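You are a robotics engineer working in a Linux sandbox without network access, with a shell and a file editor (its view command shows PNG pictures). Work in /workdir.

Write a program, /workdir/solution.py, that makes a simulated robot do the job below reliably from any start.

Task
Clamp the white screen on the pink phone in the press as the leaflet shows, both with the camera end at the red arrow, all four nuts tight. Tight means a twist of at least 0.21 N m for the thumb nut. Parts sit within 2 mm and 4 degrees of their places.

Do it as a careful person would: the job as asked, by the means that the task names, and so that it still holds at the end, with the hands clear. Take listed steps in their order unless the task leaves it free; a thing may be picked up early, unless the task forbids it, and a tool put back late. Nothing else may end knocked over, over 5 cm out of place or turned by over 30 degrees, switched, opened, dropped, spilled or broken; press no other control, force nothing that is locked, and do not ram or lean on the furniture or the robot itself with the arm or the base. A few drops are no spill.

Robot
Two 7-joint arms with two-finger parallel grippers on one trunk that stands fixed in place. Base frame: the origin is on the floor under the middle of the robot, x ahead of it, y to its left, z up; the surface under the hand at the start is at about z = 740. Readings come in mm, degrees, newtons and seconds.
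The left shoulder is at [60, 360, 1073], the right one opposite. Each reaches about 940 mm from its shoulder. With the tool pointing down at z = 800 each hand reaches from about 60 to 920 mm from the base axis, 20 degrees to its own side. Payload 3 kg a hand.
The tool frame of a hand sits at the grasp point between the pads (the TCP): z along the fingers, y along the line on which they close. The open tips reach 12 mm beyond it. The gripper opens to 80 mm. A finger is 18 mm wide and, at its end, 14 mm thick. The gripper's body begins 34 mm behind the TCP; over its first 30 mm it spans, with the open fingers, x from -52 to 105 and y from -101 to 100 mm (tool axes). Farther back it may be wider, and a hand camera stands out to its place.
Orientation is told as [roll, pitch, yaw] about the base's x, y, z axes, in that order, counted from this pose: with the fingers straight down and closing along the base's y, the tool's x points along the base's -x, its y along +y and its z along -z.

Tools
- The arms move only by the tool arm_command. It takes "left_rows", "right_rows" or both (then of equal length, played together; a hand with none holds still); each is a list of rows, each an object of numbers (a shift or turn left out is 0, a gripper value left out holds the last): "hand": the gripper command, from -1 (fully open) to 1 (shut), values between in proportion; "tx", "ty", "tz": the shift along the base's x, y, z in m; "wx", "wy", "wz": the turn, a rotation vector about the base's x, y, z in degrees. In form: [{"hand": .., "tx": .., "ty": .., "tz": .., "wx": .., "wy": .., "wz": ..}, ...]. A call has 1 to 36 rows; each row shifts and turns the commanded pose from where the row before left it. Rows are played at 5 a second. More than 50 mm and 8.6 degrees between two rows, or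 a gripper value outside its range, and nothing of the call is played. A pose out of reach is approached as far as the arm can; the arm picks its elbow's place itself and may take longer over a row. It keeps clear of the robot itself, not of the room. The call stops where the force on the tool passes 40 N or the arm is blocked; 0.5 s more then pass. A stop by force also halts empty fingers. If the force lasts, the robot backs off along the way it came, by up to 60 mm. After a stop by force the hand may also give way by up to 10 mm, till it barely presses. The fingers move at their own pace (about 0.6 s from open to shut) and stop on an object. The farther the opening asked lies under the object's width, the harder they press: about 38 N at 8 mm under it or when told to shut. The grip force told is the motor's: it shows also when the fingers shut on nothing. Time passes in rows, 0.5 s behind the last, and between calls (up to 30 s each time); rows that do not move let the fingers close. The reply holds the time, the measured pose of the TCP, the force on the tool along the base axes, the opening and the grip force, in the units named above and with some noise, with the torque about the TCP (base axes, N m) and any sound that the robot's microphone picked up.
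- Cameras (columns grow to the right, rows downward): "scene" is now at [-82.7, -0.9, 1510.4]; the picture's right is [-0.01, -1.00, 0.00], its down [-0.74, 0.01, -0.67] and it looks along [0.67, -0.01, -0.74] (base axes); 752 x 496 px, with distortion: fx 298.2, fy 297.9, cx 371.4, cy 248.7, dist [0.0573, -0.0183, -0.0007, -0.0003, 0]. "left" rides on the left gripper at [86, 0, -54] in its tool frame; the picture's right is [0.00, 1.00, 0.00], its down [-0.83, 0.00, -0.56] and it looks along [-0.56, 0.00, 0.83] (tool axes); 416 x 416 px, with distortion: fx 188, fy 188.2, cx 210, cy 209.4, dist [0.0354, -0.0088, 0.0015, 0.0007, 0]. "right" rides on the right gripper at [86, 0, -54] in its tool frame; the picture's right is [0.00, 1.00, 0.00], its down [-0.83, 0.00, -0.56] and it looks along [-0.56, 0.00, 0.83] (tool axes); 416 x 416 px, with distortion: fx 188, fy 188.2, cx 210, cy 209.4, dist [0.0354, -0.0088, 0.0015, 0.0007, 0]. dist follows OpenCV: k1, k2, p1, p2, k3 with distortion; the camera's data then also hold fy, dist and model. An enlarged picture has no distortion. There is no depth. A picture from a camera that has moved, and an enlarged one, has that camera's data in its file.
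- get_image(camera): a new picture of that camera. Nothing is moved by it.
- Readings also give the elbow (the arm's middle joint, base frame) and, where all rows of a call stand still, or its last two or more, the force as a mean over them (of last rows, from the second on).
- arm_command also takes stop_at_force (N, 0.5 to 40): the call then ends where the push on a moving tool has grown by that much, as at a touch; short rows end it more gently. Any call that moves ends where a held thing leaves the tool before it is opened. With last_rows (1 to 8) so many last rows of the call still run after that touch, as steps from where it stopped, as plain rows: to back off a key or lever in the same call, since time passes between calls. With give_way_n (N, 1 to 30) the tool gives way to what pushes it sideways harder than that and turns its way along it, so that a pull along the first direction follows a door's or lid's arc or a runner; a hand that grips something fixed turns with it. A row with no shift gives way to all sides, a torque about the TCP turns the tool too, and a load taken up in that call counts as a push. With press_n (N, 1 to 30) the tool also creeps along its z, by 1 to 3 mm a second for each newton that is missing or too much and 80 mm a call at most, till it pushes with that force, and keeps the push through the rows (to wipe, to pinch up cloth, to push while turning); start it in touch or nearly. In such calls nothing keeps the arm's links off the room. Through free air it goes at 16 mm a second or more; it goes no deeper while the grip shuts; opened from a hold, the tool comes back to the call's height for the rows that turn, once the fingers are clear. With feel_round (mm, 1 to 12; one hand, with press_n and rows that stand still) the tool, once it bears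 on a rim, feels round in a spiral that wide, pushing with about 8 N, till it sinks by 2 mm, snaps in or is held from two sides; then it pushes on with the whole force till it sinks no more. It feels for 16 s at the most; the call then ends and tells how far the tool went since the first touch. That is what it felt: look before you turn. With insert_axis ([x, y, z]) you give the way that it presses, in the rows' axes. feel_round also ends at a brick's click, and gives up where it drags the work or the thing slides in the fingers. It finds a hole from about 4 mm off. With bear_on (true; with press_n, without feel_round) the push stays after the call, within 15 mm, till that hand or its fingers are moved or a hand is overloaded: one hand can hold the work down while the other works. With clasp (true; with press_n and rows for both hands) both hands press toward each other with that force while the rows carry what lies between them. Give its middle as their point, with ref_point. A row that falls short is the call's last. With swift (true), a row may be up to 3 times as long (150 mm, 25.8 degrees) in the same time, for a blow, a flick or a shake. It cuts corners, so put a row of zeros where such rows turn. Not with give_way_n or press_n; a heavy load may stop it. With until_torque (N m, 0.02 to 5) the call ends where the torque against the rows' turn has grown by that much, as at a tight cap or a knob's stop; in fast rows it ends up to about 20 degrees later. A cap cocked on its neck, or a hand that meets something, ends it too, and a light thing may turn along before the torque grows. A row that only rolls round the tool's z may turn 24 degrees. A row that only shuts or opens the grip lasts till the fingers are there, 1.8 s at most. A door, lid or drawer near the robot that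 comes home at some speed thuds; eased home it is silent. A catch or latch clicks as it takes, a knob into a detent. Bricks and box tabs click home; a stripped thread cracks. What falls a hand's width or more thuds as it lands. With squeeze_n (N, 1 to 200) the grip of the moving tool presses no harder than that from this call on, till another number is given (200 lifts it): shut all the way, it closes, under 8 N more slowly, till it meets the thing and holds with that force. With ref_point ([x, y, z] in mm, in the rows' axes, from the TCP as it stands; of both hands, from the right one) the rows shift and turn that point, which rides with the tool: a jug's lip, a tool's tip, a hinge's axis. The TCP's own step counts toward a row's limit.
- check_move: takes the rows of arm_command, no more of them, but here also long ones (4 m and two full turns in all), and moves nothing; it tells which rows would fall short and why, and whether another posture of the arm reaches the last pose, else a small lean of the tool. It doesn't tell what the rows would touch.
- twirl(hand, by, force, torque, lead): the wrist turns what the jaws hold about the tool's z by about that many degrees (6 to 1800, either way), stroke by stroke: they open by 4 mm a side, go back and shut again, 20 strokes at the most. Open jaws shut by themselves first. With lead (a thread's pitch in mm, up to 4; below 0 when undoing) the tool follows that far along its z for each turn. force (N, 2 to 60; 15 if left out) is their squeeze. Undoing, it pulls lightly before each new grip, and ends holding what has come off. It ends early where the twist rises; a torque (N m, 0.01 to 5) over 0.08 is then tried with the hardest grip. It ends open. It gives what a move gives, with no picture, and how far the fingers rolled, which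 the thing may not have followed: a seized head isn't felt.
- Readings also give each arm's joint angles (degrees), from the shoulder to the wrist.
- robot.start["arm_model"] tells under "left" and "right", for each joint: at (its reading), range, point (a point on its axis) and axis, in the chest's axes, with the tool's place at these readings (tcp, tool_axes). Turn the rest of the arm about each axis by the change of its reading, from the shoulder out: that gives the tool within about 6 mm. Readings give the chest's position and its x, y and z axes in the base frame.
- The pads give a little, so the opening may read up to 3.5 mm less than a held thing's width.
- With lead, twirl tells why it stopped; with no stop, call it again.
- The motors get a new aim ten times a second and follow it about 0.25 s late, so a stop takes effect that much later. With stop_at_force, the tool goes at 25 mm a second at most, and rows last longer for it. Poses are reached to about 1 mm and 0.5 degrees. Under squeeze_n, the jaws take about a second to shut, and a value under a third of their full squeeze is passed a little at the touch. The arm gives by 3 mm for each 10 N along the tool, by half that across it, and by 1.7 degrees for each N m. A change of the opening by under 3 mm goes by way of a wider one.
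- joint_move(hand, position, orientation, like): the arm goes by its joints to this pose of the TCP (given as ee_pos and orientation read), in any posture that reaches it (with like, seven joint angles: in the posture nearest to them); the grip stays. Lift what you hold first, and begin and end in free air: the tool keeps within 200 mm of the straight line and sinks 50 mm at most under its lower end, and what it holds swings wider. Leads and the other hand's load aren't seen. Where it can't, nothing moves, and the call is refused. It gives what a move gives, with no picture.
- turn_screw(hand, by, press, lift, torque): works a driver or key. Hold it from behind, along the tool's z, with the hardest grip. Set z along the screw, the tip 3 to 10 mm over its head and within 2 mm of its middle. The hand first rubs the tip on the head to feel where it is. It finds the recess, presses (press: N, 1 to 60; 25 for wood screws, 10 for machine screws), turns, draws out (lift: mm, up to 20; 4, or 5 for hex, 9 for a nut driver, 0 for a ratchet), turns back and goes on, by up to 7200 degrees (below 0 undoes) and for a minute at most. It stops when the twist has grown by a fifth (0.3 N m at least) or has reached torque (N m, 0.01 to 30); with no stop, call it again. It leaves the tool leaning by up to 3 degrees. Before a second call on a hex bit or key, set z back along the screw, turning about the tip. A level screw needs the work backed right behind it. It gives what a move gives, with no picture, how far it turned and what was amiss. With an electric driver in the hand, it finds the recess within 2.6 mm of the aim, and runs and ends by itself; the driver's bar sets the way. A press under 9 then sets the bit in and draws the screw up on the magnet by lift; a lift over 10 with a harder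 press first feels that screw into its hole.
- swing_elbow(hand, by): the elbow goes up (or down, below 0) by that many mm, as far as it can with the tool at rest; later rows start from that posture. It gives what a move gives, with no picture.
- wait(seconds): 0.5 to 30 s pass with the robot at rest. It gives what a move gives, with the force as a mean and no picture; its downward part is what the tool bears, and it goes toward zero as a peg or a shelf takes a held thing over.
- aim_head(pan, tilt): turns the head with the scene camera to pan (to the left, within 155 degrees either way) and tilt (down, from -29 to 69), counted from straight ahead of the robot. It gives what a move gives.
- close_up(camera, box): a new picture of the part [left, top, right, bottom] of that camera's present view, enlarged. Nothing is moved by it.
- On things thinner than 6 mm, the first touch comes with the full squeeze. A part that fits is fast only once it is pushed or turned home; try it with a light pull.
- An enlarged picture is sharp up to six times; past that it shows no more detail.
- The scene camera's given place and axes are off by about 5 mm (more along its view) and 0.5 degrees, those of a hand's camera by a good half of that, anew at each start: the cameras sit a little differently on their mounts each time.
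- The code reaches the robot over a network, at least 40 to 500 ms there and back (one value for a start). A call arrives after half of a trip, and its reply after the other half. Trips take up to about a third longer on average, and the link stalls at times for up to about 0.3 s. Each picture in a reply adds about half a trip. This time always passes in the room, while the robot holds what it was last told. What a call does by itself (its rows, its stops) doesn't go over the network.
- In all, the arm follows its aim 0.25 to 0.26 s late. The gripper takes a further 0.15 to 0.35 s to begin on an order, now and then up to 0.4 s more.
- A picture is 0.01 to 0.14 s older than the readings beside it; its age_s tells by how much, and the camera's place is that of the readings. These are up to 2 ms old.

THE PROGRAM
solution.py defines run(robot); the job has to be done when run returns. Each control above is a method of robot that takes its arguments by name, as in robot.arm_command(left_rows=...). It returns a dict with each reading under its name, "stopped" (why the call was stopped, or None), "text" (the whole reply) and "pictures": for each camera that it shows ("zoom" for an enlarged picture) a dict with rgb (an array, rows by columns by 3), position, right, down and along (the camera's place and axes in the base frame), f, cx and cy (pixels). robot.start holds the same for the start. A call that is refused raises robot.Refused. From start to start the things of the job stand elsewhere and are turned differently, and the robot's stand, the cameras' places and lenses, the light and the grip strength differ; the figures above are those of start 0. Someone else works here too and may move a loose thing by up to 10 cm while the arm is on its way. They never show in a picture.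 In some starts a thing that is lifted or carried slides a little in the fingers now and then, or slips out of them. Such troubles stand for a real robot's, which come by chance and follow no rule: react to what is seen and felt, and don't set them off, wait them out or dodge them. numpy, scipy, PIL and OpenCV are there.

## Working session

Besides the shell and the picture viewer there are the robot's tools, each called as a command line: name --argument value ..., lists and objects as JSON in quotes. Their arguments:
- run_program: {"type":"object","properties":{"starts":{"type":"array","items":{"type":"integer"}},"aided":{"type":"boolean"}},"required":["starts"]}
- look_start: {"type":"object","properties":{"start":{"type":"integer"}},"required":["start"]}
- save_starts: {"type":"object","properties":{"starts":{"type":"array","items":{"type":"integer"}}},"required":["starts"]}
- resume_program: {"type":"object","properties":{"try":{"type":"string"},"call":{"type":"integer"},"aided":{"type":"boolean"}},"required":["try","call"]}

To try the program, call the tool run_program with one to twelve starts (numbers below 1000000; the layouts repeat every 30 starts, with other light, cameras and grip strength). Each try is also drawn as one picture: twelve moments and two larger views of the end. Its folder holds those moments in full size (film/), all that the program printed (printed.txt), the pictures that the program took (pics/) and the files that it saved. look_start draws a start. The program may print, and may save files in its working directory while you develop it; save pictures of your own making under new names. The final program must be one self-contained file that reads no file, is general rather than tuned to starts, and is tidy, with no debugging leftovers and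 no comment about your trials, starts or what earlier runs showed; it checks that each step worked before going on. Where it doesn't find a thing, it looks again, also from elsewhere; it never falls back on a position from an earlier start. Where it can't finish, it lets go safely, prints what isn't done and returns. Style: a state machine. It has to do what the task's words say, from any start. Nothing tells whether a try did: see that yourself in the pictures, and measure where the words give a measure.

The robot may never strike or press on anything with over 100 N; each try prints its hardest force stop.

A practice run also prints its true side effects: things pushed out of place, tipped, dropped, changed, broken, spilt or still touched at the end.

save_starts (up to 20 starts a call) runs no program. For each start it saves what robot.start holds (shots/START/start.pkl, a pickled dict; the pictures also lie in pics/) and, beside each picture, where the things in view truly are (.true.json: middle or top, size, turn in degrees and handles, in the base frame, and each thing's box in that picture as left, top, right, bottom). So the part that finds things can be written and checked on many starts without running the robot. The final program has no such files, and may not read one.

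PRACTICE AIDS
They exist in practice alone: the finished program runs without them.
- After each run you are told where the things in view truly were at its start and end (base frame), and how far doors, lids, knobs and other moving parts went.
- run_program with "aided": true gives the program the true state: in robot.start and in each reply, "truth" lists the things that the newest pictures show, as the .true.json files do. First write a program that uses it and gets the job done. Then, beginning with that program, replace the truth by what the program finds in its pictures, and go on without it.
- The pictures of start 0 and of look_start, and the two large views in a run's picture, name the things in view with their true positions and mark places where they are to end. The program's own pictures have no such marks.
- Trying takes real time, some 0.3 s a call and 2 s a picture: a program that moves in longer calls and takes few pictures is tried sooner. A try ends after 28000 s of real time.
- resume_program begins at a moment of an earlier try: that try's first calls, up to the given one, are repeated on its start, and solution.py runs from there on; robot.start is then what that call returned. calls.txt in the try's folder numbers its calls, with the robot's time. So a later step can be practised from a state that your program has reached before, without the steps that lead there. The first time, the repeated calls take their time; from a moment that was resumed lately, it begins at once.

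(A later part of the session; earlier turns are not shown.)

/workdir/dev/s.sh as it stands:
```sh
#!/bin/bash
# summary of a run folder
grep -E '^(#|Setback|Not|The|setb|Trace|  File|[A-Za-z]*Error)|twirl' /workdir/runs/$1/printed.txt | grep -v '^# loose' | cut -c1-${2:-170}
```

run_program --starts '[0,1,2]'

```text
start 0: the program ran to its end; ended at 594 s after 280 calls; force stops 1, the hardest at 40 N; side effects: none; picture: runs/018_start0/film.png
truly, at the start (base frame, mm): corner stop middle [532.0, 54.0, 755.0], turned 84.0 degrees; corner stop middle [551.0, -94.0, 755.0], turned -130.0 degrees; corner stop middle [461.0, 97.0, 755.0], turned 145.0 degrees; corner stop middle [512.0, 1.0, 755.0], turned 175.0 degrees; black rubber pad middle [540.0, 185.0, 757.0], turned -90.0 degrees; pink phone body middle [640.0, 185.0, 759.0], turned -90.0 degrees; white phone screen middle [740.0, 185.0, 756.0], turned -90.0 degrees; red rubber pad middle [559.0, -220.0, 757.0], turned -91.0 degrees; pressure plate middle [654.0, -221.0, 760.0], turned -91.0 degrees; clamp bar middle [729.0, -222.0, 760.0], turned -91.0 degrees; clamp bar middle [784.0, -222.0, 760.0], turned -91.0 degrees; thumb nut middle [603.0, 73.0, 747.0], turned 0.0 degrees; thumb nut middle [561.0, -33.0, 747.0], turned 164.0 degrees; thumb nut middle [482.0, -101.0, 747.0], turned 77.0 degrees; thumb nut middle [604.0, -89.0, 747.0], turned -59.0 degrees; phone parts board middle [640.0, 185.0, 747.0], turned -90.0 degrees
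truly, at the end (base frame, mm): corner stop middle [746.0, 44.0, 765.0], turned 0.0 degrees; corner stop middle [746.0, -84.0, 765.0], turned -90.0 degrees; corner stop middle [684.0, 44.0, 764.0], turned 90.0 degrees; corner stop middle [684.0, -84.0, 764.0], turned 180.0 degrees; black rubber pad middle [714.0, -20.0, 756.0], turned -90.0 degrees; pink phone body middle [715.0, -21.0, 763.0], turned -90.0 degrees; white phone screen middle [714.0, -20.0, 768.0], turned -90.0 degrees; red rubber pad middle [714.0, -20.0, 772.0], turned -90.0 degrees; pressure plate middle [716.0, -20.0, 779.0], turned -90.0 degrees; clamp bar middle [716.0, 11.0, 790.0], turned 0.0 degrees; clamp bar middle [782.0, -221.0, 760.0], turned -90.0 degrees; thumb nut middle [603.0, 73.0, 747.0], turned 0.0 degrees; thumb nut middle [561.0, -33.0, 747.0], turned 164.0 degrees; thumb nut middle [482.0, -101.0, 747.0], turned 77.0 degrees; thumb nut middle [604.0, -89.0, 747.0], turned -59.0 degrees; orange staff t-shirt middle [737.0, -487.0, 765.0]

start 1: the program ran to its end; ended at 1446 s after 394 calls; force stops 1, the hardest at 40 N; side effects: none; picture: runs/018_start1/film.png
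truly, at the start (base frame, mm): corner stop middle [506.0, -85.0, 755.0], turned 66.0 degrees; corner stop middle [435.0, 44.0, 755.0], turned -43.0 degrees; corner stop middle [401.0, -63.0, 755.0], turned 80.0 degrees; corner stop middle [446.0, -3.0, 755.0], turned 17.0 degrees; black rubber pad middle [459.0, 239.0, 757.0], turned -89.0 degrees; pink phone body middle [559.0, 240.0, 759.0], turned -89.0 degrees; white phone screen middle [659.0, 241.0, 756.0], turned -89.0 degrees; red rubber pad middle [518.0, -203.0, 757.0], turned -90.0 degrees; pressure plate middle [613.0, -203.0, 760.0], turned -90.0 degrees; clamp bar middle [688.0, -203.0, 760.0], turned -90.0 degrees; clamp bar middle [743.0, -203.0, 760.0], turned -90.0 degrees; thumb nut middle [466.0, 93.0, 747.0], turned -75.0 degrees; thumb nut middle [562.0, 97.0, 747.0], turned -68.0 degrees; thumb nut middle [504.0, -6.0, 747.0], turned -79.0 degrees; thumb nut middle [564.0, 7.0, 747.0], turned -87.0 degrees; phone parts board middle [559.0, 240.0, 747.0], turned -89.0 degrees
truly, at the end (base frame, mm): corner stop middle [631.0, -35.0, 764.0], turned 180.0 degrees; corner stop middle [694.0, -35.0, 764.0], turned -90.0 degrees; corner stop middle [632.0, 93.0, 764.0], turned 90.0 degrees; corner stop middle [694.0, 93.0, 764.0], turned 0.0 degrees; black rubber pad middle [663.0, 30.0, 756.0], turned -90.0 degrees; pink phone body middle [663.0, 28.0, 763.0], turned -90.0 degrees; white phone screen middle [662.0, 30.0, 768.0], turned -90.0 degrees; red rubber pad middle [662.0, 29.0, 772.0], turned -90.0 degrees; pressure plate middle [664.0, 30.0, 779.0], turned -90.0 degrees; clamp bar middle [662.0, -1.0, 790.0], turned 180.0 degrees; clamp bar middle [662.0, 58.0, 790.0], turned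 0.0 degrees; thumb nut middle [711.0, -1.0, 802.0], turned -142.0 degrees; thumb nut middle [615.0, 59.0, 802.0], turned 4.0 degrees; thumb nut middle [615.0, -1.0, 802.0], turned -121.0 degrees; thumb nut middle [564.0, 7.0, 747.0], turned -87.0 degrees; orange staff t-shirt middle [687.0, -437.0, 765.0]

start 2: the program ran to its end; ended at 1757 s after 420 calls; force stops 0; side effects: none; picture: runs/018_start2/film.png
truly, at the start (base frame, mm): corner stop middle [477.0, -237.0, 755.0], turned -43.0 degrees; corner stop middle [618.0, -69.0, 755.0], turned 9.0 degrees; corner stop middle [512.0, -25.0, 755.0], turned 34.0 degrees; corner stop middle [479.0, 25.0, 755.0], turned 68.0 degrees; black rubber pad middle [537.0, 199.0, 757.0], turned -90.0 degrees; pink phone body middle [637.0, 198.0, 759.0], turned -90.0 degrees; white phone screen middle [737.0, 198.0, 756.0], turned -90.0 degrees; red rubber pad middle [574.0, -237.0, 757.0], turned -88.0 degrees; pressure plate middle [669.0, -235.0, 760.0], turned -88.0 degrees; clamp bar middle [744.0, -232.0, 760.0], turned -88.0 degrees; clamp bar middle [799.0, -231.0, 760.0], turned -88.0 degrees; thumb nut middle [532.0, 22.0, 747.0], turned -92.0 degrees; thumb nut middle [602.0, 26.0, 747.0], turned -70.0 degrees; thumb nut middle [504.0, -93.0, 747.0], turned 40.0 degrees; thumb nut middle [572.0, -97.0, 747.0], turned -71.0 degrees; press parts board middle [674.0, -234.0, 747.0], turned -88.0 degrees
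truly, at the end (base frame, mm): corner stop middle [746.0, -83.0, 764.0], turned -89.0 degrees; corner stop middle [681.0, 44.0, 764.0], turned 91.0 degrees; corner stop middle [743.0, 45.0, 764.0], turned 1.0 degrees; corner stop middle [683.0, -84.0, 764.0], turned -179.0 degrees; black rubber pad middle [714.0, -19.0, 756.0], turned -89.0 degrees; pink phone body middle [713.0, -19.0, 763.0], turned -89.0 degrees; white phone screen middle [713.0, -20.0, 768.0], turned -89.0 degrees; red rubber pad middle [714.0, -20.0, 772.0], turned 91.0 degrees; pressure plate middle [713.0, -20.0, 779.0], turned 91.0 degrees; clamp bar middle [714.0, -49.0, 790.0], turned 1.0 degrees; clamp bar middle [712.0, 10.0, 790.0], turned 1.0 degrees; thumb nut middle [666.0, -50.0, 802.0], turned 178.0 degrees; thumb nut middle [761.0, 12.0, 802.0], turned -46.0 degrees; thumb nut middle [665.0, 10.0, 802.0], turned -10.0 degrees; thumb nut middle [762.0, -48.0, 802.0], turned -120.0 degrees; press base middle [713.0, -19.0, 775.0], turned -89.0 degrees
```

```bash
cd /workdir/dev; ./s.sh 018_start0 | tail -n +28; tail -40 ../runs/018_start2/printed.txt | grep ==
```

```text
# above [-0.   0.8  7.2] yaw -0.1 tilt 0.5 
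# seated [0.7 0.5 0.9] yaw 1.2 tilt 0.8 
# check corner stop [-0.3  0.2  0. ] yaw 0.1 tilt 0.0 q0.89
# plan left corner stop [534.  54. 739.] cost 0.64 wrist 29 lean [ 0. -0.  0.] seat [-64.  31.  -5.] rest None
# high corner stop [532.2  54.2 739.5] yaw 83.8 tilt 0.0 q0.91
# low corner stop [532.2  54.1 739.5] yaw 83.8 tilt 0.0 q0.93
# held corner stop [-0.3  0.9  0.8] yaw -1.3 tilt 1.4 q0.97
# press [0.  0.5 0. ] yaw 0.6 tilt 0.0 q0.96
# above [-0.1 -0.7  8.1] yaw -0.2 tilt 0.5 
# seated [-0.4  0.7  0.9] yaw -0.3 tilt 1.3 
# check corner stop [ 0.3 -0.4  0. ] yaw 0.1 tilt 0.0 q0.66
# plan left black pad [542. 183. 754.] cost 2.55 wrist -70 lean [ 0. -0.  0.] seat [0. 0. 0.] rest None
# high black pad [540.2 184.7 754.5] yaw -90.1 tilt 0.0 q0.77
# low black pad [539.7 184.6 754.5] yaw -90.2 tilt 0.0 q0.72
# held black pad [ 0.1 -0.2  0.3] yaw 0.2 tilt 1.0 q0.86
# press [-0.2 -0.4  0. ] yaw -0.6 tilt 0.0 q0.99
# above [-0.2  0.1 29.4] yaw 0.2 tilt 0.5 
# seated [-0.4 -0.3  6.4] yaw -0.3 tilt 0.4 
# check black pad [-0.3 -0.5  0. ] yaw -0.2 tilt 0.0 q0.81
# plan left phone [636. 184. 754.] cost 2.05 wrist -73 lean [ 0. -0.  0.] seat [0. 0. 5.] rest None
# high phone [639.9 184.9 754.5] yaw -90.1 tilt 0.0 q0.89
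# low phone [639.9 184.9 754.5] yaw -90.1 tilt 0.0 q0.85
# held phone [ 0.2 -0.2 -0. ] yaw -0.0 tilt 0.4 q0.87
# press [0.1 0.  0. ] yaw 0.1 tilt 0.0 q0.99
# above [-0.3  0.4 23.6] yaw -0.1 tilt 0.3 
# seated [ 0.4 -0.2  2.7] yaw -0.1 tilt 0.3 
# check phone [0.5 0.1 0. ] yaw -0.1 tilt 0.0 q0.98
# plan left screen [738. 184. 754.] cost 1.28 wrist -75 lean [ 0. -0.  0.] seat [ 0.  0. 13.] rest None
# high screen [740.2 184.7 754.5] yaw -90.1 tilt 0.0 q0.93
# low screen [740.  184.7 754.5] yaw -90.1 tilt 0.0 q0.87
Setback in GRASP: the screen is not in the fingers
# look_for screen [740. 185. 756.]  
# found screen [739.9 185.3 753.5] yaw -90.3 tilt 0.7 q0.95
# plan left screen [740. 185. 753.] cost 1.63 wrist -76 lean [ 0.  0. -0.] seat [ 0.  0. 13.] rest None
# high screen [740.3 185.3 754.5] yaw -90.2 tilt 0.7 q0.78
# low screen [740.1 185.1 754.5] yaw -90.2 tilt 0.7 q0.56
# held screen [ 0.  -0.2  0.7] yaw 0.0 tilt 2.5 q0.91
# press [-0.  -0.2  0. ] yaw -0.1 tilt 0.0 q1.00
# above [ 0.5 -0.  16. ] yaw 0.1 tilt 0.5 
# seated [0.6 0.2 8.7] yaw 0.1 tilt 0.2 
# check screen [0.6 0.7 0. ] yaw 0.0 tilt 0.0 q0.90
# plan left red pad [ 560. -219.  754.] cost 3.95 wrist -41 lean [ 0. -0.  0.] seat [ 0.  0. 16.] rest None
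# high red pad [ 558.9 -220.1  754.5] yaw -90.7 tilt 0.0 q0.96
# low red pad [ 558.8 -220.2  754.5] yaw -90.6 tilt 0.0 q0.79
# held red pad [ 0.1 -0.3  0.1] yaw -0.0 tilt 0.3 q0.90
# press [-0.1  0.4  0. ] yaw 0.0 tilt 0.0 q1.00
# above [ 0.  -0.5 13.2] yaw 0.1 tilt 0.1 
# seated [0.3 0.1 5. ] yaw 0.0 tilt 0.2 
# check red pad [-0.2  0.1  0. ] yaw 0.0 tilt 0.0 q0.95
# plan right pressure plate [ 654. -219.  754.] cost 4.56 wrist -76 lean [-10.   0.   0.] seat [ 0.  0. 21.] rest None
# high pressure plate [ 653.8 -220.4  754.5] yaw -90.6 tilt 0.0 q0.82
# low pressure plate [ 653.7 -220.6  754.5] yaw -90.7 tilt 0.0 q0.84
# held pressure plate [-0.1 -0.1  0.2] yaw -0.2 tilt 0.2 q0.79
# press [-0.1  0.   0. ] yaw -0.0 tilt 0.0 q0.98
# above [ 0.5 -0.   7.3] yaw 0.4 tilt 0.4 
# seated [-0.8  0.4  1.3] yaw -0.1 tilt 0.3 
# check pressure plate [0.3 0.6 0. ] yaw 0.0 tilt 0.0 q0.92
# plan right clamp bar [ 728. -219.  754.] cost 3.15 wrist -78 lean [-10.   0.   0.] seat [-30.   0.  31.] rest None
# high clamp bar [ 728.8 -221.6  754.5] yaw -90.7 tilt 0.0 q0.83
# low clamp bar [ 728.8 -221.3  754.5] yaw -90.7 tilt 0.0 q0.80
# held clamp bar [-0.5 -0.1 -0.4] yaw 0.0 tilt 0.5 q0.86
# press [-0.4 -0.1  0. ] yaw -0.1 tilt 0.0 q0.75
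# above [-0.5 -0.5 27.7] yaw -0.4 tilt 0.3 
# seated [-0.   0.6  0.1] yaw 0.1 tilt 0.5 
# check clamp bar [0.3 0.7 0. ] yaw 0.0 tilt 0.0 q0.70
# plan right clamp bar [ 782. -220.  754.] cost 3.97 wrist 102 lean [ -0. -15.   0.] seat [30.  0. 31.] rest None
# high clamp bar [ 783.8 -222.1  754.5] yaw -90.8 tilt 0.0 q1.00
# low clamp bar [ 783.8 -222.2  754.5] yaw -90.8 tilt 0.0 q0.89
# held clamp bar [-0.6 -1.4  1. ] yaw 0.0 tilt 12.3 q0.80
# press [ 0.9 -0.5  0. ] yaw -0.1 tilt 0.0 q0.79
# held clamp bar [-0.  -0.1  0. ] yaw -0.0 tilt 0.3 q0.82
Setback in CHOOSE: no hand has room and reach to take the clamp bar to its seat
Setback in CHOOSE: no hand has room and reach to take the clamp bar to its seat
Setback in CHOOSE: no hand has room and reach to take the clamp bar to its seat
Setback in CHOOSE: no hand has room and reach to take the clamp bar to its seat
Not done: 1 x clamp bar not fitted, 4 x thumb nut not fitted, 4 x thumb nut not tight
setbacks 6
== choose [2765s real, 122 cpu]
== tighten [2765s real, 122 cpu]
== recover [2768s real, 122 cpu]
== finish [2768s real, 122 cpu]
```

```bash
cd /workdir; f=runs/018_start0/printed.txt; grep -n -B8 -A3 'Setback in GRASP' $f | cut -c1-260; n=$(grep -n 'wrist 102' $f | cut -d: -f1); tail -n +$n $f | head -48 | cut -c1-260;  grep -n '40 N\|force' $f | grep -v stop_at_force | cut -c1-400
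```

```text
262-# high screen [740.2 184.7 754.5] yaw -90.1 tilt 0.0 q0.93
263-   arm_c l  343.0 [740.3, 184.8, 799.8] [0.0, -0.1, -90.3] F [-0.2, 0.2, 0.0] Tz -0.01 w 67.7 0.1 j7 -67.2  
264-   arm_c l {'stop_at_force': 7} 345.0 [740.2, 184.2, 781.8] [-0.1, -0.1, -89.8] F [-0.2, 0.2, 0.0] Tz -0.01 w 67.7 0.3 j7 -66.5  
265-  [shot 46]
266-# low screen [740.  184.7 754.5] yaw -90.1 tilt 0.0 q0.87
267-== grasp [533s real, 59 cpu]
268-   arm_c l {'stop_at_force': 7} 347.7 [740.4, 185.8, 760.2] [0.0, -0.1, -90.3] F [-0.8, 0.2, 1.0] Tz -0.01 w 67.7 0.0 j7 -66.8  
269-   arm_c l  348.9 [740.3, 185.8, 760.4] [-0.1, -0.1, -90.3] F [-2.7, 0.1, 2.9] Tz 0.03 w 66.9 3.6 j7 -66.8 stopped in row 1 (left hand): the force on the tool passed its limit at 40 N (the readings are from after the stop); the commanded pose is now the me
270:Setback in GRASP: the screen is not in the fingers
271-== recover [537s real, 59 cpu]
272-   arm_c l  352.2 [739.8, 186.2, 862.8] [-0.1, -0.1, -90.3] F [0.5, -0.2, -0.1] Tz 0.04 w 58.1 0.6 j7 -68.0  ['stops so far: 1, the hardest at 40 N']
273-== look_nearby [542s real, 59 cpu]
# plan right clamp bar [ 782. -220.  754.] cost 3.97 wrist 102 lean [ -0. -15.   0.] seat [30.  0. 31.] rest None
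== approach [798s real, 82 cpu]
   arm_c r  517.5 [716.0, 10.5, 861.0] [-0.3, 9.6, 179.8] F [-0.4, 0.3, 0.1] Tz 0.0 w 30.2 0.0 j7 -132.5  ['stops so far: 1, the hardest at 40 N']
   arm_c r  525.3 [782.1, -218.9, 860.9] [14.8, -0.4, -88.3] F [0.5, 0.3, -0.6] Tz 0.01 w 30.2 0.1 j7 84.7  ['stops so far: 1, the hardest at 40 N']
   arm_c r  526.3 [783.3, -220.0, 860.9] [14.9, 0.0, -90.7] F [0.2, 0.4, -0.4] Tz 0.01 w 30.2 0.1 j7 86.9  ['stops so far: 1, the hardest at 40 N']
  [shot 69]
# high clamp bar [ 783.8 -222.1  754.5] yaw -90.8 tilt 0.0 q1.00
   arm_c r  528.4 [783.5, -223.4, 809.4] [14.9, 0.0, -90.6] F [0.2, 0.6, 0.5] Tz -0.02 w 30.2 0.0 j7 85.4  ['stops so far: 1, the hardest at 40 N']
   arm_c r {'stop_at_force': 7} 530.5 [782.5, -221.9, 788.1] [15.3, 0.0, -91.2] F [-1.6, -0.3, 0.6] Tz -0.02 w 30.2 0.0 j7 85.7  ['stops so far: 1, the hardest at 40 N']
  [shot 70]
# low clamp bar [ 783.8 -222.2  754.5] yaw -90.8 tilt 0.0 q0.89
== grasp [815s real, 83 cpu]
   arm_c r {'stop_at_force': 7} 533.1 [783.1, -221.5, 767.3] [14.8, 0.0, -90.7] F [1.5, 0.7, 2.4] Tz 0.01 w 30.3 0.0 j7 85.1  ['stops so far: 1, the hardest at 40 N']
   arm_c r  534.7 [782.1, -221.7, 767.3] [14.8, 0.0, -90.7] F [1.4, -0.2, 2.9] Tz 0.0 w 20.5 37.9 j7 85.1  ['stops so far: 1, the hardest at 40 N']
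   arm_c r  537.9 [782.6, -222.1, 862.0] [14.7, 0.0, -90.7] F [0.2, 0.4, -1.1] Tz 0.01 w 20.5 38.2 j7 87.0  ['stops so far: 1, the hardest at 40 N']
== carry [823s real, 83 cpu]
   arm_c r  541.9 [715.6, -51.1, 861.4] [0.3, 0.2, -0.1] F [-0.1, -0.8, -0.3] Tz 0.0 w 20.5 38.1 j7 21.6  ['stops so far: 1, the hardest at 40 N']
  [shot 71]
# held clamp bar [-0.6 -1.4  1. ] yaw 0.0 tilt 12.3 q0.80
  [shot 72]
# press [ 0.9 -0.5  0. ] yaw -0.1 tilt 0.0 q0.79
== put_down [832s real, 83 cpu]
   arm_c r  543.6 [715.6, -50.7, 862.3] [0.3, 0.2, -0.2] F [0.1, -1.2, -0.1] Tz -0.01 w 20.5 38.1 j7 21.6  ['stops so far: 1, the hardest at 40 N']
  [shot 73]
# held clamp bar [-0.  -0.1  0. ] yaw -0.0 tilt 0.3 q0.82
   arm_c r  547.8 [780.4, -218.3, 863.6] [12.6, -0.6, -90.7] F [0.7, -0.8, -0.4] Tz -0.02 w 20.5 38.4 j7 88.4  ['stops so far: 1, the hardest at 40 N']
   arm_c r  549.5 [780.9, -219.9, 809.4] [12.5, -0.1, -91.2] F [0.4, -0.1, 0.0] Tz 0.04 w 20.5 38.1 j7 87.5  ['stops so far: 1, the hardest at 40 N']
   arm_c r {'stop_at_force': 7} 552.3 [780.4, -220.1, 769.6] [12.5, -0.6, -90.7] F [-0.7, -0.3, -1.1] Tz -0.01 w 20.5 38.4 j7 86.9  ['stops so far: 1, the hardest at 40 N']
   arm_c r {'stop_at_force': 4} 554.0 [780.5, -219.9, 767.2] [12.5, -0.6, -90.7] F [-1.2, 0.4, 0.1] Tz 0.03 w 20.4 37.8 j7 86.8 stopped in row 5 (right hand): the force on the tool changed by as much as was asked; the commanded pose now lies on the row's line,
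   arm_c r  555.6 [780.6, -219.9, 767.2] [12.5, -0.6, -90.7] F [0.6, -0.2, 0.8] Tz 0.01 w 30.5 0.0 j7 86.9  ['stops so far: 1, the hardest at 40 N']
   arm_c r  558.1 [780.2, -219.7, 861.0] [12.5, -0.6, -90.7] F [-0.1, 0.1, 0.5] Tz 0.0 w 30.5 0.0 j7 88.6  ['stops so far: 1, the hardest at 40 N']
== survey [854s real, 84 cpu]
   arm_c r  562.9 [449.4, -460.7, 1021.5] [0.1, -0.1, -0.4] F [-0.2, 0.2, -0.5] Tz -0.01 w 30.5 0.1 j7 2.2  ['stops so far: 1, the hardest at 40 N']
   joint r  564.5 [450.1, -460.2, 1019.4] [-0.2, 0.0, -0.2] F [0.3, -0.1, -1.0] Tz 0.0 w 30.5 0.1 j7 -9.4  ['stops so far: 1, the hardest at 40 N']
# loose [('clamp ', [792.0, -221.0, 744.0], -91, 0, np.float32(0.94)), ('thumb ', [550.0, -35.0, 753.0], 106, 90, 0.69), ('thumb ', [593.0, -89.0, 753.0], 88, 90, 0.63), ('thumb ', [592.0, 75.0, 753.0], 69, 90, 0.62), ('thumb ', [472.0, -103.0, 753.0], 108, 90
== choose [871s real, 93 cpu]
Setback in CHOOSE: no hand has room and reach to take the clamp bar to its seat
== recover [871s real, 94 cpu]
== survey [871s real, 94 cpu]
# loose [('clamp ', [792.0, -221.0, 744.0], -91, 0, np.float32(0.93)), ('thumb ', [550.0, -31.0, 753.0], 81, 90, 0.73), ('thumb ', [592.0, -88.0, 753.0], 83, 90, 0.68), ('thumb ', [473.0, -96.0, 753.0], 61, 90, 0.64), ('thumb ', [591.0, 70.0, 753.0], 101, 90, 
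== choose [889s real, 103 cpu]
Setback in CHOOSE: no hand has room and reach to take the clamp bar to its seat
== recover [890s real, 104 cpu]
== survey [890s real, 104 cpu]
# loose [('clamp ', [797.0, -223.0, 739.0], -91, 0, np.float32(0.93)), ('thumb ', [549.0, -33.0, 753.0], 92, 90, 0.72), ('thumb ', [592.0, -87.0, 753.0], 79, 90, 0.64), ('thumb ', [591.0, 70.0, 753.0], 102, 90, 0.62), ('thumb ', [472.0, -99.0, 753.0], 83, 90, 
== choose [909s real, 114 cpu]
Setback in CHOOSE: no hand has room and reach to take the clamp bar to its seat
== recover [910s real, 115 cpu]
269:   arm_c l  348.9 [740.3, 185.8, 760.4] [-0.1, -0.1, -90.3] F [-2.7, 0.1, 2.9] Tz 0.03 w 66.9 3.6 j7 -66.8 stopped in row 1 (left hand): the force on the tool passed its limit at 40 N (the readings are from after the stop); the commanded pose is now the measured one ['stops so far: 1, the hardest at 40 N', 'stopped in row 1 (left hand): the force on the tool passed its limit at 40 N (the readi
272:   arm_c l  352.2 [739.8, 186.2, 862.8] [-0.1, -0.1, -90.3] F [0.5, -0.2, -0.1] Tz 0.04 w 58.1 0.6 j7 -68.0  ['stops so far: 1, the hardest at 40 N']
274:   arm_c l  353.9 [739.8, 186.2, 862.8] [-0.1, -0.1, -90.3] F [0.7, -0.4, -0.7] Tz 0.02 w 80.1 0.0 j7 -68.0  ['heard: thud', 'stops so far: 1, the hardest at 40 N']
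275:   arm_c l  356.3 [740.9, 184.0, 903.9] [0.0, 0.1, -59.9] F [0.7, 0.7, 0.8] Tz -0.02 w 80.1 0.2 j7 -40.3  ['stops so far: 1, the hardest at 40 N']
277:   arm_c l  360.0 [739.9, 185.2, 904.3] [-0.1, 0.1, 29.8] F [0.0, 0.0, -0.4] Tz -0.01 w 80.1 0.1 j7 42.5  ['stops so far: 1, the hardest at 40 N']
284:   arm_c l  375.8 [739.9, 185.3, 904.3] [-0.1, 0.1, 29.8] F [1.2, -0.1, -0.3] Tz 0.0 w 68.1 0.1 j7 42.4  ['stops so far: 1, the hardest at 40 N']
285:   arm_c l  380.1 [739.8, 185.3, 862.0] [0.3, 0.1, -89.8] F [-0.3, 0.2, 0.5] Tz -0.01 w 68.1 0.1 j7 -66.8  ['stops so far: 1, the hardest at 40 N']
288:   arm_c l  382.4 [740.5, 185.8, 803.0] [-0.2, -0.2, -90.2] F [0.4, 0.3, 0.8] Tz -0.02 w 68.1 0.1 j7 -66.8  ['stops so far: 1, the hardest at 40 N']
294:   arm_c l  389.0 [740.9, 185.5, 760.5] [-0.1, 0.2, -90.2] F [0.1, 0.0, 3.3] Tz 0.0 w 56.4 38.4 j7 -66.1  ['stops so far: 1, the hardest at 40 N']
295:   arm_c l  392.4 [741.5, 184.9, 861.5] [0.0, 0.2, -90.2] F [-0.5, 0.0, -0.3] Tz 0.04 w 56.4 37.6 j7 -67.3  ['stops so far: 1, the hardest at 40 N']
297:   arm_c l  395.4 [714.2, -21.1, 863.4] [0.3, 0.8, -90.2] F [0.2, 0.1, 0.2] Tz 0.02 w 56.4 38.4 j7 -51.9  ['stops so far: 1, the hardest at 40 N']
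303:   arm_c l  398.3 [715.5, -17.6, 804.9] [-1.9, 0.3, -90.2] F [0.1, 0.6, -0.6] Tz 0.03 w 56.4 38.4 j7 -53.1  ['stops so far: 1, the hardest at 40 N']
310:   arm_c l  405.5 [715.2, -20.2, 778.9] [-2.3, 0.3, -90.1] F [-0.7, 0.0, 0.3] Tz 0.01 w 67.7 0.1 j7 -53.2  ['stops so far: 1, the hardest at 40 N']
312:   arm_c l  408.5 [715.3, -19.7, 862.9] [-2.3, 0.3, -90.1] F [0.6, 0.6, 0.6] Tz -0.01 w 67.7 0.0 j7 -53.4  ['stops so far: 1, the hardest at 40 N']
318:   arm_c l  410.3 [715.3, -19.7, 862.9] [-2.3, 0.3, -90.1] F [0.1, -0.9, -0.1] Tz -0.03 w 67.7 0.1 j7 -53.4  ['stops so far: 1, the hardest at 40 N']
319:   arm_c l  412.9 [560.4, -218.2, 862.0] [0.2, 0.1, -90.2] F [0.0, 0.4, 0.1] Tz -0.03 w 67.7 0.1 j7 -33.1  ['stops so far: 1, the hardest at 40 N']
322:   arm_c l  415.1 [558.3, -219.9, 803.3] [0.1, 0.1, -90.7] F [-0.1, -0.4, -0.4] Tz 0.01 w 67.7 0.1 j7 -33.2  ['stops so far: 1, the hardest at 40 N']
328:   arm_c l  422.1 [558.6, -220.1, 761.8] [0.0, -0.3, -90.7] F [0.7, 0.0, 0.4] Tz 0.02 w 56.7 38.2 j7 -33.3  ['stops so far: 1, the hardest at 40 N']
329:   arm_c l  425.5 [558.9, -219.6, 863.1] [0.0, -0.3, -90.7] F [-0.9, 0.3, 0.5] Tz 0.02 w 56.7 37.6 j7 -33.7  ['stops so far: 1, the hardest at 40 N']
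331:   arm_c l  428.9 [715.3, -21.5, 862.7] [0.0, -0.3, -89.9] F [0.0, 0.8, 0.2] Tz -0.02 w 56.7 37.8 j7 -52.5  ['stops so far: 1, the hardest at 40 N']
337:   arm_c l  431.6 [715.9, -20.3, 807.2] [0.0, -0.3, -89.9] F [-0.3, 0.2, -1.2] Tz 0.0 w 56.7 37.9 j7 -52.4  ['stops so far: 1, the hardest at 40 N']
344:   arm_c l  439.4 [715.7, -20.1, 781.9] [0.2, -0.1, -90.0] F [-0.3, 0.4, 0.3] Tz 0.0 w 68.0 0.1 j7 -52.3  ['stops so far: 1, the hardest at 40 N']
346:   arm_c l  442.4 [715.3, -19.8, 861.6] [0.2, -0.1, -90.0] F [-0.9, -1.0, 1.1] Tz -0.01 w 68.0 0.0 j7 -52.7  ['stops so far: 1, the hardest at 40 N']
352:   arm_c l  447.9 [449.6, 461.6, 1018.4] [0.4, 0.1, 0.0] F [-1.1, -0.3, -0.1] Tz 0.04 w 68.0 0.2 j7 -13.4  ['stops so far: 1, the hardest at 40 N']
353:   joint l  448.9 [449.8, 460.0, 1019.8] [-0.1, 0.1, 0.1] F [-0.2, -0.9, -0.1] Tz 0.02 w 68.0 0.1 j7 -9.9  ['stops so far: 1, the hardest at 40 N']
354:   arm_c r  450.5 [449.9, -460.4, 1020.2] [0.0, 0.2, -0.1] F [-0.2, 0.1, 0.3] Tz 0.05 w 68.6 0.1 j7 -9.9  ['stops so far: 1, the hardest at 40 N']
355:   arm_c r  454.3 [653.9, -218.6, 863.5] [-0.1, 9.8, 89.7] F [-0.1, -0.4, 0.5] Tz -0.01 w 68.6 0.1 j7 -63.2  ['stops so far: 1, the hardest at 40 N']
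358:   arm_c r  456.5 [653.9, -220.3, 807.9] [-0.1, 10.3, 89.1] F [0.1, 0.0, 0.2] Tz 0.01 w 68.6 0.1 j7 -60.7  ['stops so far: 1, the hardest at 40 N']
364:   arm_c r  462.7 [653.5, -220.7, 766.4] [-0.2, 10.0, 89.6] F [0.7, 0.8, -0.2] Tz 0.0 w 57.7 38.3 j7 -60.1  ['stops so far: 1, the hardest at 40 N']
365:   arm_c r  465.9 [653.9, -220.6, 862.7] [-0.2, 10.1, 89.6] F [0.4, -1.0, -1.3] Tz 0.02 w 57.7 38.2 j7 -62.7  ['stops so far: 1, the hardest at 40 N']
367:   arm_c r  468.9 [714.7, -20.0, 862.4] [-0.6, 10.1, 89.9] F [-0.4, -0.3, -2.1] Tz -0.02 w 57.7 38.0 j7 -53.1  ['stops so far: 1, the hardest at 40 N']
373:   arm_c r  471.3 [716.9, -20.9, 812.4] [0.2, 9.8, 90.0] F [0.3, -0.9, -2.9] Tz -0.01 w 57.7 38.4 j7 -53.0  ['stops so far: 1, the hardest at 40 N']
380:   arm_c r  479.0 [715.6, -19.1, 787.8] [0.2, 10.2, 90.0] F [0.0, 0.2, 0.5] Tz -0.01 w 67.8 0.0 j7 -52.4  ['stops so far: 1, the hardest at 40 N']
382:   arm_c r  481.8 [715.0, -19.6, 860.9] [0.1, 10.1, 90.0] F [0.0, 0.4, 0.2] Tz 0.01 w 67.8 0.1 j7 -53.3  ['stops so far: 1, the hardest at 40 N']
388:   arm_c r  484.3 [715.1, -19.7, 860.9] [0.1, 10.1, 90.0] F [-0.1, 0.5, 0.4] Tz 0.0 w 29.5 0.0 j7 -53.3  ['stops so far: 1, the hardest at 40 N']
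389:   arm_c r  486.5 [727.9, -219.0, 863.4] [0.0, 10.0, 89.6] F [0.6, -0.2, -0.8] Tz 0.04 w 29.5 0.0 j7 -65.7  ['stops so far: 1, the hardest at 40 N']
392:   arm_c r  488.6 [728.8, -221.3, 808.4] [0.0, 10.1, 89.6] F [-0.4, 0.0, 0.4] Tz 0.0 w 29.5 0.1 j7 -64.7  ['stops so far: 1, the hardest at 40 N']
398:   arm_c r  494.7 [727.5, -221.4, 767.8] [0.0, 9.6, 89.1] F [-0.4, -0.7, 0.1] Tz 0.0 w 19.5 38.3 j7 -63.6  ['stops so far: 1, the hardest at 40 N']
399:   arm_c r  497.9 [727.8, -219.4, 862.3] [0.0, 9.5, 89.1] F [0.3, -0.2, -0.2] Tz 0.01 w 19.5 38.5 j7 -65.4  ['stops so far: 1, the hardest at 40 N']
401:   arm_c r  501.9 [714.3, 8.7, 861.9] [-0.3, 9.8, 179.9] F [-0.1, 0.0, -1.1] Tz 0.01 w 19.5 38.5 j7 -132.5  ['stops so far: 1, the hardest at 40 N']
407:   arm_c r  503.6 [716.2, 10.5, 844.7] [0.2, 10.3, 180.0] F [0.0, 0.9, -0.5] Tz 0.03 w 19.5 37.5 j7 -131.6  ['stops so far: 1, the hardest at 40 N']
414:   arm_c r  513.1 [716.0, 11.3, 797.9] [-0.2, 9.6, 179.8] F [0.3, -0.5, 3.1] Tz 0.01 w 30.2 0.1 j7 -131.1  ['stops so far: 1, the hardest at 40 N']
416:   arm_c r  515.7 [715.9, 10.6, 861.0] [-0.3, 9.6, 179.8] F [0.6, 0.4, 0.1] Tz -0.03 w 30.2 0.1 j7 -132.5  ['stops so far: 1, the hardest at 40 N']
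422:   arm_c r  517.5 [716.0, 10.5, 861.0] [-0.3, 9.6, 179.8] F [-0.4, 0.3, 0.1] Tz 0.0 w 30.2 0.0 j7 -132.5  ['stops so far: 1, the hardest at 40 N']
423:   arm_c r  525.3 [782.1, -218.9, 860.9] [14.8, -0.4, -88.3] F [0.5, 0.3, -0.6] Tz 0.01 w 30.2 0.1 j7 84.7  ['stops so far: 1, the hardest at 40 N']
424:   arm_c r  526.3 [783.3, -220.0, 860.9] [14.9, 0.0, -90.7] F [0.2, 0.4, -0.4] Tz 0.01 w 30.2 0.1 j7 86.9  ['stops so far: 1, the hardest at 40 N']
427:   arm_c r  528.4 [783.5, -223.4, 809.4] [14.9, 0.0, -90.6] F [0.2, 0.6, 0.5] Tz -0.02 w 30.2 0.0 j7 85.4  ['stops so far: 1, the hardest at 40 N']
433:   arm_c r  534.7 [782.1, -221.7, 767.3] [14.8, 0.0, -90.7] F [1.4, -0.2, 2.9] Tz 0.0 w 20.5 37.9 j7 85.1  ['stops so far: 1, the hardest at 40 N']
434:   arm_c r  537.9 [782.6, -222.1, 862.0] [14.7, 0.0, -90.7] F [0.2, 0.4, -1.1] Tz 0.01 w 20.5 38.2 j7 87.0  ['stops so far: 1, the hardest at 40 N']
436:   arm_c r  541.9 [715.6, -51.1, 861.4] [0.3, 0.2, -0.1] F [-0.1, -0.8, -0.3] Tz 0.0 w 20.5 38.1 j7 21.6  ['stops so far: 1, the hardest at 40 N']
442:   arm_c r  543.6 [715.6, -50.7, 862.3] [0.3, 0.2, -0.2] F [0.1, -1.2, -0.1] Tz -0.01 w 20.5 38.1 j7 21.6  ['stops so far: 1, the hardest at 40 N']
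445:   arm_c r  547.8 [780.4, -218.3, 863.6] [12.6, -0.6, -90.7] F [0.7, -0.8, -0.4] Tz -0.02 w 20.5 38.4 j7 88.4  ['stops so far: 1, the hardest at 40 N']
446:   arm_c r  549.5 [780.9, -219.9, 809.4] [12.5, -0.1, -91.2] F [0.4, -0.1, 0.0] Tz 0.04 w 20.5 38.1 j7 87.5  ['stops so far: 1, the hardest at 40 N']
449:   arm_c r  555.6 [780.6, -219.9, 767.2] [12.5, -0.6, -90.7] F [0.6, -0.2, 0.8] Tz 0.01 w 30.5 0.0 j7 86.9  ['stops so far: 1, the hardest at 40 N']
450:   arm_c r  558.1 [780.2, -219.7, 861.0] [12.5, -0.6, -90.7] F [-0.1, 0.1, 0.5] Tz 0.0 w 30.5 0.0 j7 88.6  ['stops so far: 1, the hardest at 40 N']
452:   arm_c r  562.9 [449.4, -460.7, 1021.5] [0.1, -0.1, -0.4] F [-0.2, 0.2, -0.5] Tz -0.01 w 30.5 0.1 j7 2.2  ['stops so far: 1, the hardest at 40 N']
453:   joint r  564.5 [450.1, -460.2, 1019.4] [-0.2, 0.0, -0.2] F [0.3, -0.1, -1.0] Tz 0.0 w 30.5 0.1 j7 -9.4  ['stops so far: 1, the hardest at 40 N']
```

```bash
cd /workdir; f=runs/018_start1/printed.txt; dev/s.sh 018_start1 420 | grep -v '^# \(high\|low\|press\|above\)' | sed 's/; the commanded.*//' | awk '{print substr($0,1,300)}'; grep -n 'stopped' $f | grep -v 'feel_round\|twirl' | cut -c1-330
```

```text
# plan left corner stop [445.  -3. 740.] cost 0.7 wrist -30 lean [ 0. -0.  0.] seat [-64.  31.  -5.] rest None
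# held corner stop [-0.4  0.7  0.6] yaw -1.3 tilt 0.4 q0.99
# seated [-0.7  0.4  0.9] yaw -0.9 tilt 1.2 
# check corner stop [-0.1 -0.6  0. ] yaw -0.5 tilt 0.0 q0.67
# plan left corner stop [505. -85. 740.] cost 0.0 wrist -68 lean [ 0. -0.  0.] seat [-64. -31.  -5.] rest None
Setback in APPROACH: the corner stop is no longer where it was
# look_for corner stop [506. -85. 756.]  
# found corner stop [563.2 -30.4 741.2] yaw 62.8 tilt 0.1 q0.95
# plan left corner stop [399. -62. 740.] cost 0.0 wrist -48 lean [ 0. -0.  0.] seat [-64. -31.  -5.] rest None
# held corner stop [1.  0.1 0.7] yaw 0.8 tilt 0.3 q0.57
# seated [0.8 0.7 1.1] yaw 1.2 tilt 1.0 
# check corner stop [0.  0.8 0. ] yaw 0.3 tilt 0.0 q0.90
# plan right corner stop [434.  45. 740.] cost 0.71 wrist -90 lean [ 0. -0.  0.] seat [64. 31. -5.] rest None
# held corner stop [ 0.4 -0.5  0.4] yaw 0.5 tilt 0.9 q1.00
# seated [ 0.9 -1.   0.5] yaw 0.8 tilt 0.9 
# check corner stop [ 0.2 -0.9  0. ] yaw 0.1 tilt 0.0 q0.90
# plan right corner stop [563. -30. 741.] cost 2.73 wrist 60 lean [ 9. -5.  0.] seat [ 64. -31.  -5.] rest None
# held corner stop [-0.9  1.3  1.2] yaw -1.6 tilt 2.5 q0.98
# seated [0.5 0.7 0.5] yaw -0.7 tilt 0.3 
# check corner stop [-0.  -0.2  0. ] yaw -0.3 tilt 0.0 q0.68
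# plan left black pad [458. 241. 755.] cost 2.61 wrist -73 lean [ 0. -0.  0.] seat [0. 0. 0.] rest None
# held black pad [-0.  -0.2  0.2] yaw -0.4 tilt 0.7 q0.92
# seated [-0.5 -0.4  6.2] yaw -0.0 tilt 0.3 
# check black pad [-0.8  0.8  0. ] yaw 0.1 tilt 0.0 q0.70
# plan left phone [559. 242. 755.] cost 1.43 wrist -77 lean [ 0. -0.  0.] seat [0. 0. 5.] rest None
# held phone [-0.4 -0.2 -0.1] yaw -0.1 tilt 0.4 q0.85
# seated [0.3 0.5 2.9] yaw -0.1 tilt 0.3 
# check phone [0.6 0.7 0. ] yaw 0.1 tilt 0.0 q0.85
# plan left screen [661. 243. 755.] cost 0.66 wrist -79 lean [ 0. -0.  0.] seat [ 0.  0. 13.] rest None
# held screen [-3.8  0.1  2.8] yaw -0.2 tilt 5.3 q0.25
# seated [-1.1 -0.2  6.9] yaw -0.4 tilt 0.1 
# check screen [-3.  -0.1  0. ] yaw -0.1 tilt 0.0 q0.33
Setback in CHECK_SEAT: the screen does not sit right
# look_for screen [664.  31. 775.]  
# found screen [668.8 231.2 789.1] yaw 87.6 tilt 23.1 q0.56
# plan left screen [669. 231. 789.] cost 8.44 wrist 95 lean [20. -2.  0.] seat [ 0.  0. 13.] rest None
Setback in APPROACH: the screen is not where it was
# look_for screen [668. 231. 791.]  
# found screen [658.  241.1 755.3] yaw -90.0 tilt 0.9 q0.73
# plan left screen [658. 241. 755.] cost 1.08 wrist -79 lean [ 0.  0. -0.] seat [ 0.  0. 13.] rest None
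# held screen [-0.3 -0.3  0.2] yaw -0.2 tilt 0.4 q0.90
# seated [0.  0.4 7.4] yaw -0.1 tilt 0.5 
# check screen [0.3 0.7 0. ] yaw -0.1 tilt 0.0 q0.77
# plan left red pad [ 516. -204.  755.] cost 2.05 wrist -39 lean [ 0. -0.  0.] seat [ 0.  0. 16.] rest None
# held red pad [-0.1 -0.2 -0.1] yaw -0.0 tilt 0.3 q0.85
# seated [ 0.3 -0.2  5.5] yaw -0.0 tilt 0.4 
# check red pad [-0.5 -0.5  0. ] yaw -0.3 tilt 0.0 q0.92
# plan right pressure plate [ 612. -205.  755.] cost 3.83 wrist -74 lean [-10.   0.   0.] seat [ 0.  0. 21.] rest None
# held pressure plate [-0.1 -0.2 -0.6] yaw 0.1 tilt 0.4 q0.85
# seated [0.1 0.8 1.2] yaw 0.1 tilt 0.3 
# check pressure plate [0.9 0.9 0. ] yaw 0.0 tilt 0.0 q0.91
# plan right clamp bar [ 688. -204.  755.] cost 2.66 wrist -76 lean [-10.   0.   0.] seat [30.  0. 31.] rest None
# held clamp bar [-0.3 -0.2 -0.4] yaw -0.0 tilt 0.4 q0.90
# seated [-0.   0.4  0.2] yaw -0.3 tilt 0.3 
# check clamp bar [0.1 0.7 0. ] yaw -0.3 tilt 0.0 q0.73
# plan right clamp bar [ 743. -205.  755.] cost 5.32 wrist 102 lean [-10. -15.   0.] seat [-30.   0.  31.] rest None
# held clamp bar [0.1 0.2 0.6] yaw 0.0 tilt 0.4 q0.88
# seated [-0.1  0.   0.7] yaw 0.1 tilt 0.5 
# check clamp bar [-0.6 -0.2  0. ] yaw -0.1 tilt 0.0 q0.75
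# plan right thumb nut [466.  94. 740.] cost 1.77 wrist -44 lean [ 0. -0.  0.] seat [30. 48. 41.] rest None
# held thumb nut [-0.4  0.6 -0.4] yaw 0.1 tilt 0.3 q1.00
# seated [-0.3  0.1  7.6] yaw 0.1 tilt 0.3 
   twirl r {'by': 1800, 'lead': 1.25, 'torque': 0.08} 777.0 [712.6, -0.2, 812.1] [0.1, 0.5, -85.8] F [0.4, -0.7, 0.0] Tz -0.01 w 40.9 0.1 j7 107.2  ['stops so far: 1, the hardest at 40 N', 'fingers rolled: 1000.0', 'strokes: 7']
# nut [-0.3  0.5  4.4] yaw -1.6 tilt 0.0 q0.87
   twirl r {'by': 1800, 'lead': 1.25, 'torque': 0.08} 840.4 [712.2, -0.0, 811.9] [0.4, 0.5, -85.9] F [-0.2, 0.2, -0.1] Tz -0.02 w 40.7 0.1 j7 107.7  ['stops so far: 1, the hardest at 40 N', 'fingers rolled: 721.0', 'strokes: 7']
# nut [-0.2  0.2  2.1] yaw -2.4 tilt 0.0 q0.89
   twirl r {'by': 1800, 'lead': 1.25, 'torque': 0.08} 909.9 [712.1, -0.6, 809.9] [0.5, 0.7, 60.5] F [-0.7, 0.3, 1.0] Tz 0.04 w 39.6 0.0 j7 -25.8 the twist at the wrist rose to the torque asked for ['stops so far: 1, the hardest at 40 N', 'fingers rolled: 453.0', 'strokes: 9', 'stopped: the twist at 
# nut [-0.1 -0.3  0.3] yaw 6.9 tilt 0.0 q0.79
# plan right thumb nut [503.  -6. 740.] cost 1.79 wrist -20 lean [ 0. -0.  0.] seat [ 30. -48.  41.] rest None
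# held thumb nut [ 0.1  0.5 -0.2] yaw 0.1 tilt 0.7 q0.96
# seated [-0.3 -0.4  7.6] yaw -0.4 tilt 0.5 
   twirl r {'by': 1800, 'lead': 1.25, 'torque': 0.08} 1029.8 [615.1, -0.6, 812.7] [0.2, 0.8, -96.3] F [-0.1, 0.0, -0.1] Tz -0.04 w 42.4 0.1 j7 119.3  ['stops so far: 1, the hardest at 40 N', 'fingers rolled: 1010.0', 'strokes: 7']
# nut [ 0.5 -0.6  4.4] yaw 9.3 tilt 0.0 q0.79
   twirl r {'by': 1800, 'lead': 1.25, 'torque': 0.08} 1096.7 [614.9, -0.7, 812.8] [0.3, 0.8, -31.9] F [0.3, -0.5, -0.4] Tz 0.0 w 42.4 0.0 j7 61.5  ['stops so far: 1, the hardest at 40 N', 'fingers rolled: 298.0', 'strokes: 9']
# nut [-0.2 -1.3  4.1] yaw -5.8 tilt 0.0 q0.72
   twirl r {'by': 1800, 'lead': 1.25, 'torque': 0.08} 1169.6 [614.7, -0.9, 811.0] [-0.6, 0.4, 57.3] F [-0.3, 0.1, 0.0] Tz -0.01 w 42.4 0.1 j7 -15.3 the twist at the wrist rose to the torque asked for ['stops so far: 1, the hardest at 40 N', 'fingers rolled: 842.0', 'strokes: 7', 'stopped: the twist 
# nut [ 0.9 -1.3  0.6] yaw -1.1 tilt 0.0 q0.92
# plan left thumb nut [562.  98. 740.] cost 2.72 wrist -49 lean [ 0. -0.  0.] seat [-30. -48.  41.] rest None
# held thumb nut [-0.1  0.2 -0.1] yaw 0.2 tilt 0.2 q1.00
# seated [ 0.1 -0.2  7.9] yaw -0.5 tilt 0.3 
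   twirl l {'by': 1800, 'lead': 1.25, 'torque': 0.08} 1295.0 [614.9, 59.4, 811.2] [-0.8, -0.3, 112.6] F [-0.4, 0.2, 0.6] Tz 0.01 w 41.0 0.1 j7 -190.9  ['stops so far: 1, the hardest at 40 N', 'fingers rolled: 1130.0', 'strokes: 7']
# nut [0.5 0.9 4.8] yaw -10.7 tilt 0.0 q0.68
   twirl l {'by': 1800, 'lead': 1.25, 'torque': 0.08} 1360.4 [614.9, 59.2, 812.2] [-0.4, -0.1, 112.1] F [0.8, 0.6, -0.1] Tz 0.02 w 39.5 0.0 j7 -191.3  ['stops so far: 1, the hardest at 40 N', 'fingers rolled: 900.0', 'strokes: 6']
# nut [0.  0.6 1.5] yaw -13.0 tilt 0.0 q0.85
   twirl l {'by': 1800, 'lead': 1.25, 'torque': 0.08} 1387.0 [615.2, 59.4, 810.1] [-0.1, 0.0, -143.0] F [0.7, 0.3, 0.0] Tz 0.02 w 40.1 0.1 j7 -96.8 the twist at the wrist rose to the torque asked for ['stops so far: 1, the hardest at 40 N', 'fingers rolled: 111.0', 'strokes: 3', 'stopped: the twist 
# nut [-0.4 -0.1  0.5] yaw 4.8 tilt 0.0 q0.79
# plan left thumb nut [564.   7. 740.] cost 8.44 wrist -116 lean [ 15. -26.   0.] seat [-30.  48.  41.] rest None
Setback in CHOOSE: no hand has room and reach to take the thumb nut to its seat
# plan left thumb nut [564.   7. 740.] cost 9.14 wrist -115 lean [ 15. -26.   0.] seat [-30.  48.  41.] rest None
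Setback in CHOOSE: no hand has room and reach to take the thumb nut to its seat
# plan left thumb nut [564.   7. 740.] cost 9.13 wrist -114 lean [ 15. -26.   0.] seat [-30.  48.  41.] rest None
Setback in APPROACH: the thumb nut is not where it was
Not done: 1 x thumb nut not fitted, 4 x thumb nut not tight
setbacks 6
271:   arm_c l  388.0 [658.4, 240.7, 760.3] [0.0, 0.0, -89.6] F [-0.8, -1.0, 0.4] Tz -0.03 w 56.8 39.1 j7 -81.2 stopped in row 1 (left hand): the force on the tool passed its limit at 40 N (the readings are from after the stop); the commanded pose is now the measured one ['stops so far: 1, the hardest at 40 N', 'stopped in row 1
484:   arm_c r {'stop_at_force': 6} 662.8 [662.9, 59.0, 798.4] [0.7, -9.7, -0.2] F [0.4, -1.0, 0.6] Tz 0.08 w 19.2 39.0 j7 37.2 stopped in row 10 (right hand): the force on the tool changed by as much as was asked; the commanded pose now lies on the row's line, as far along as the tool got ['stops so far: 1, the hardest at 40 N'
```

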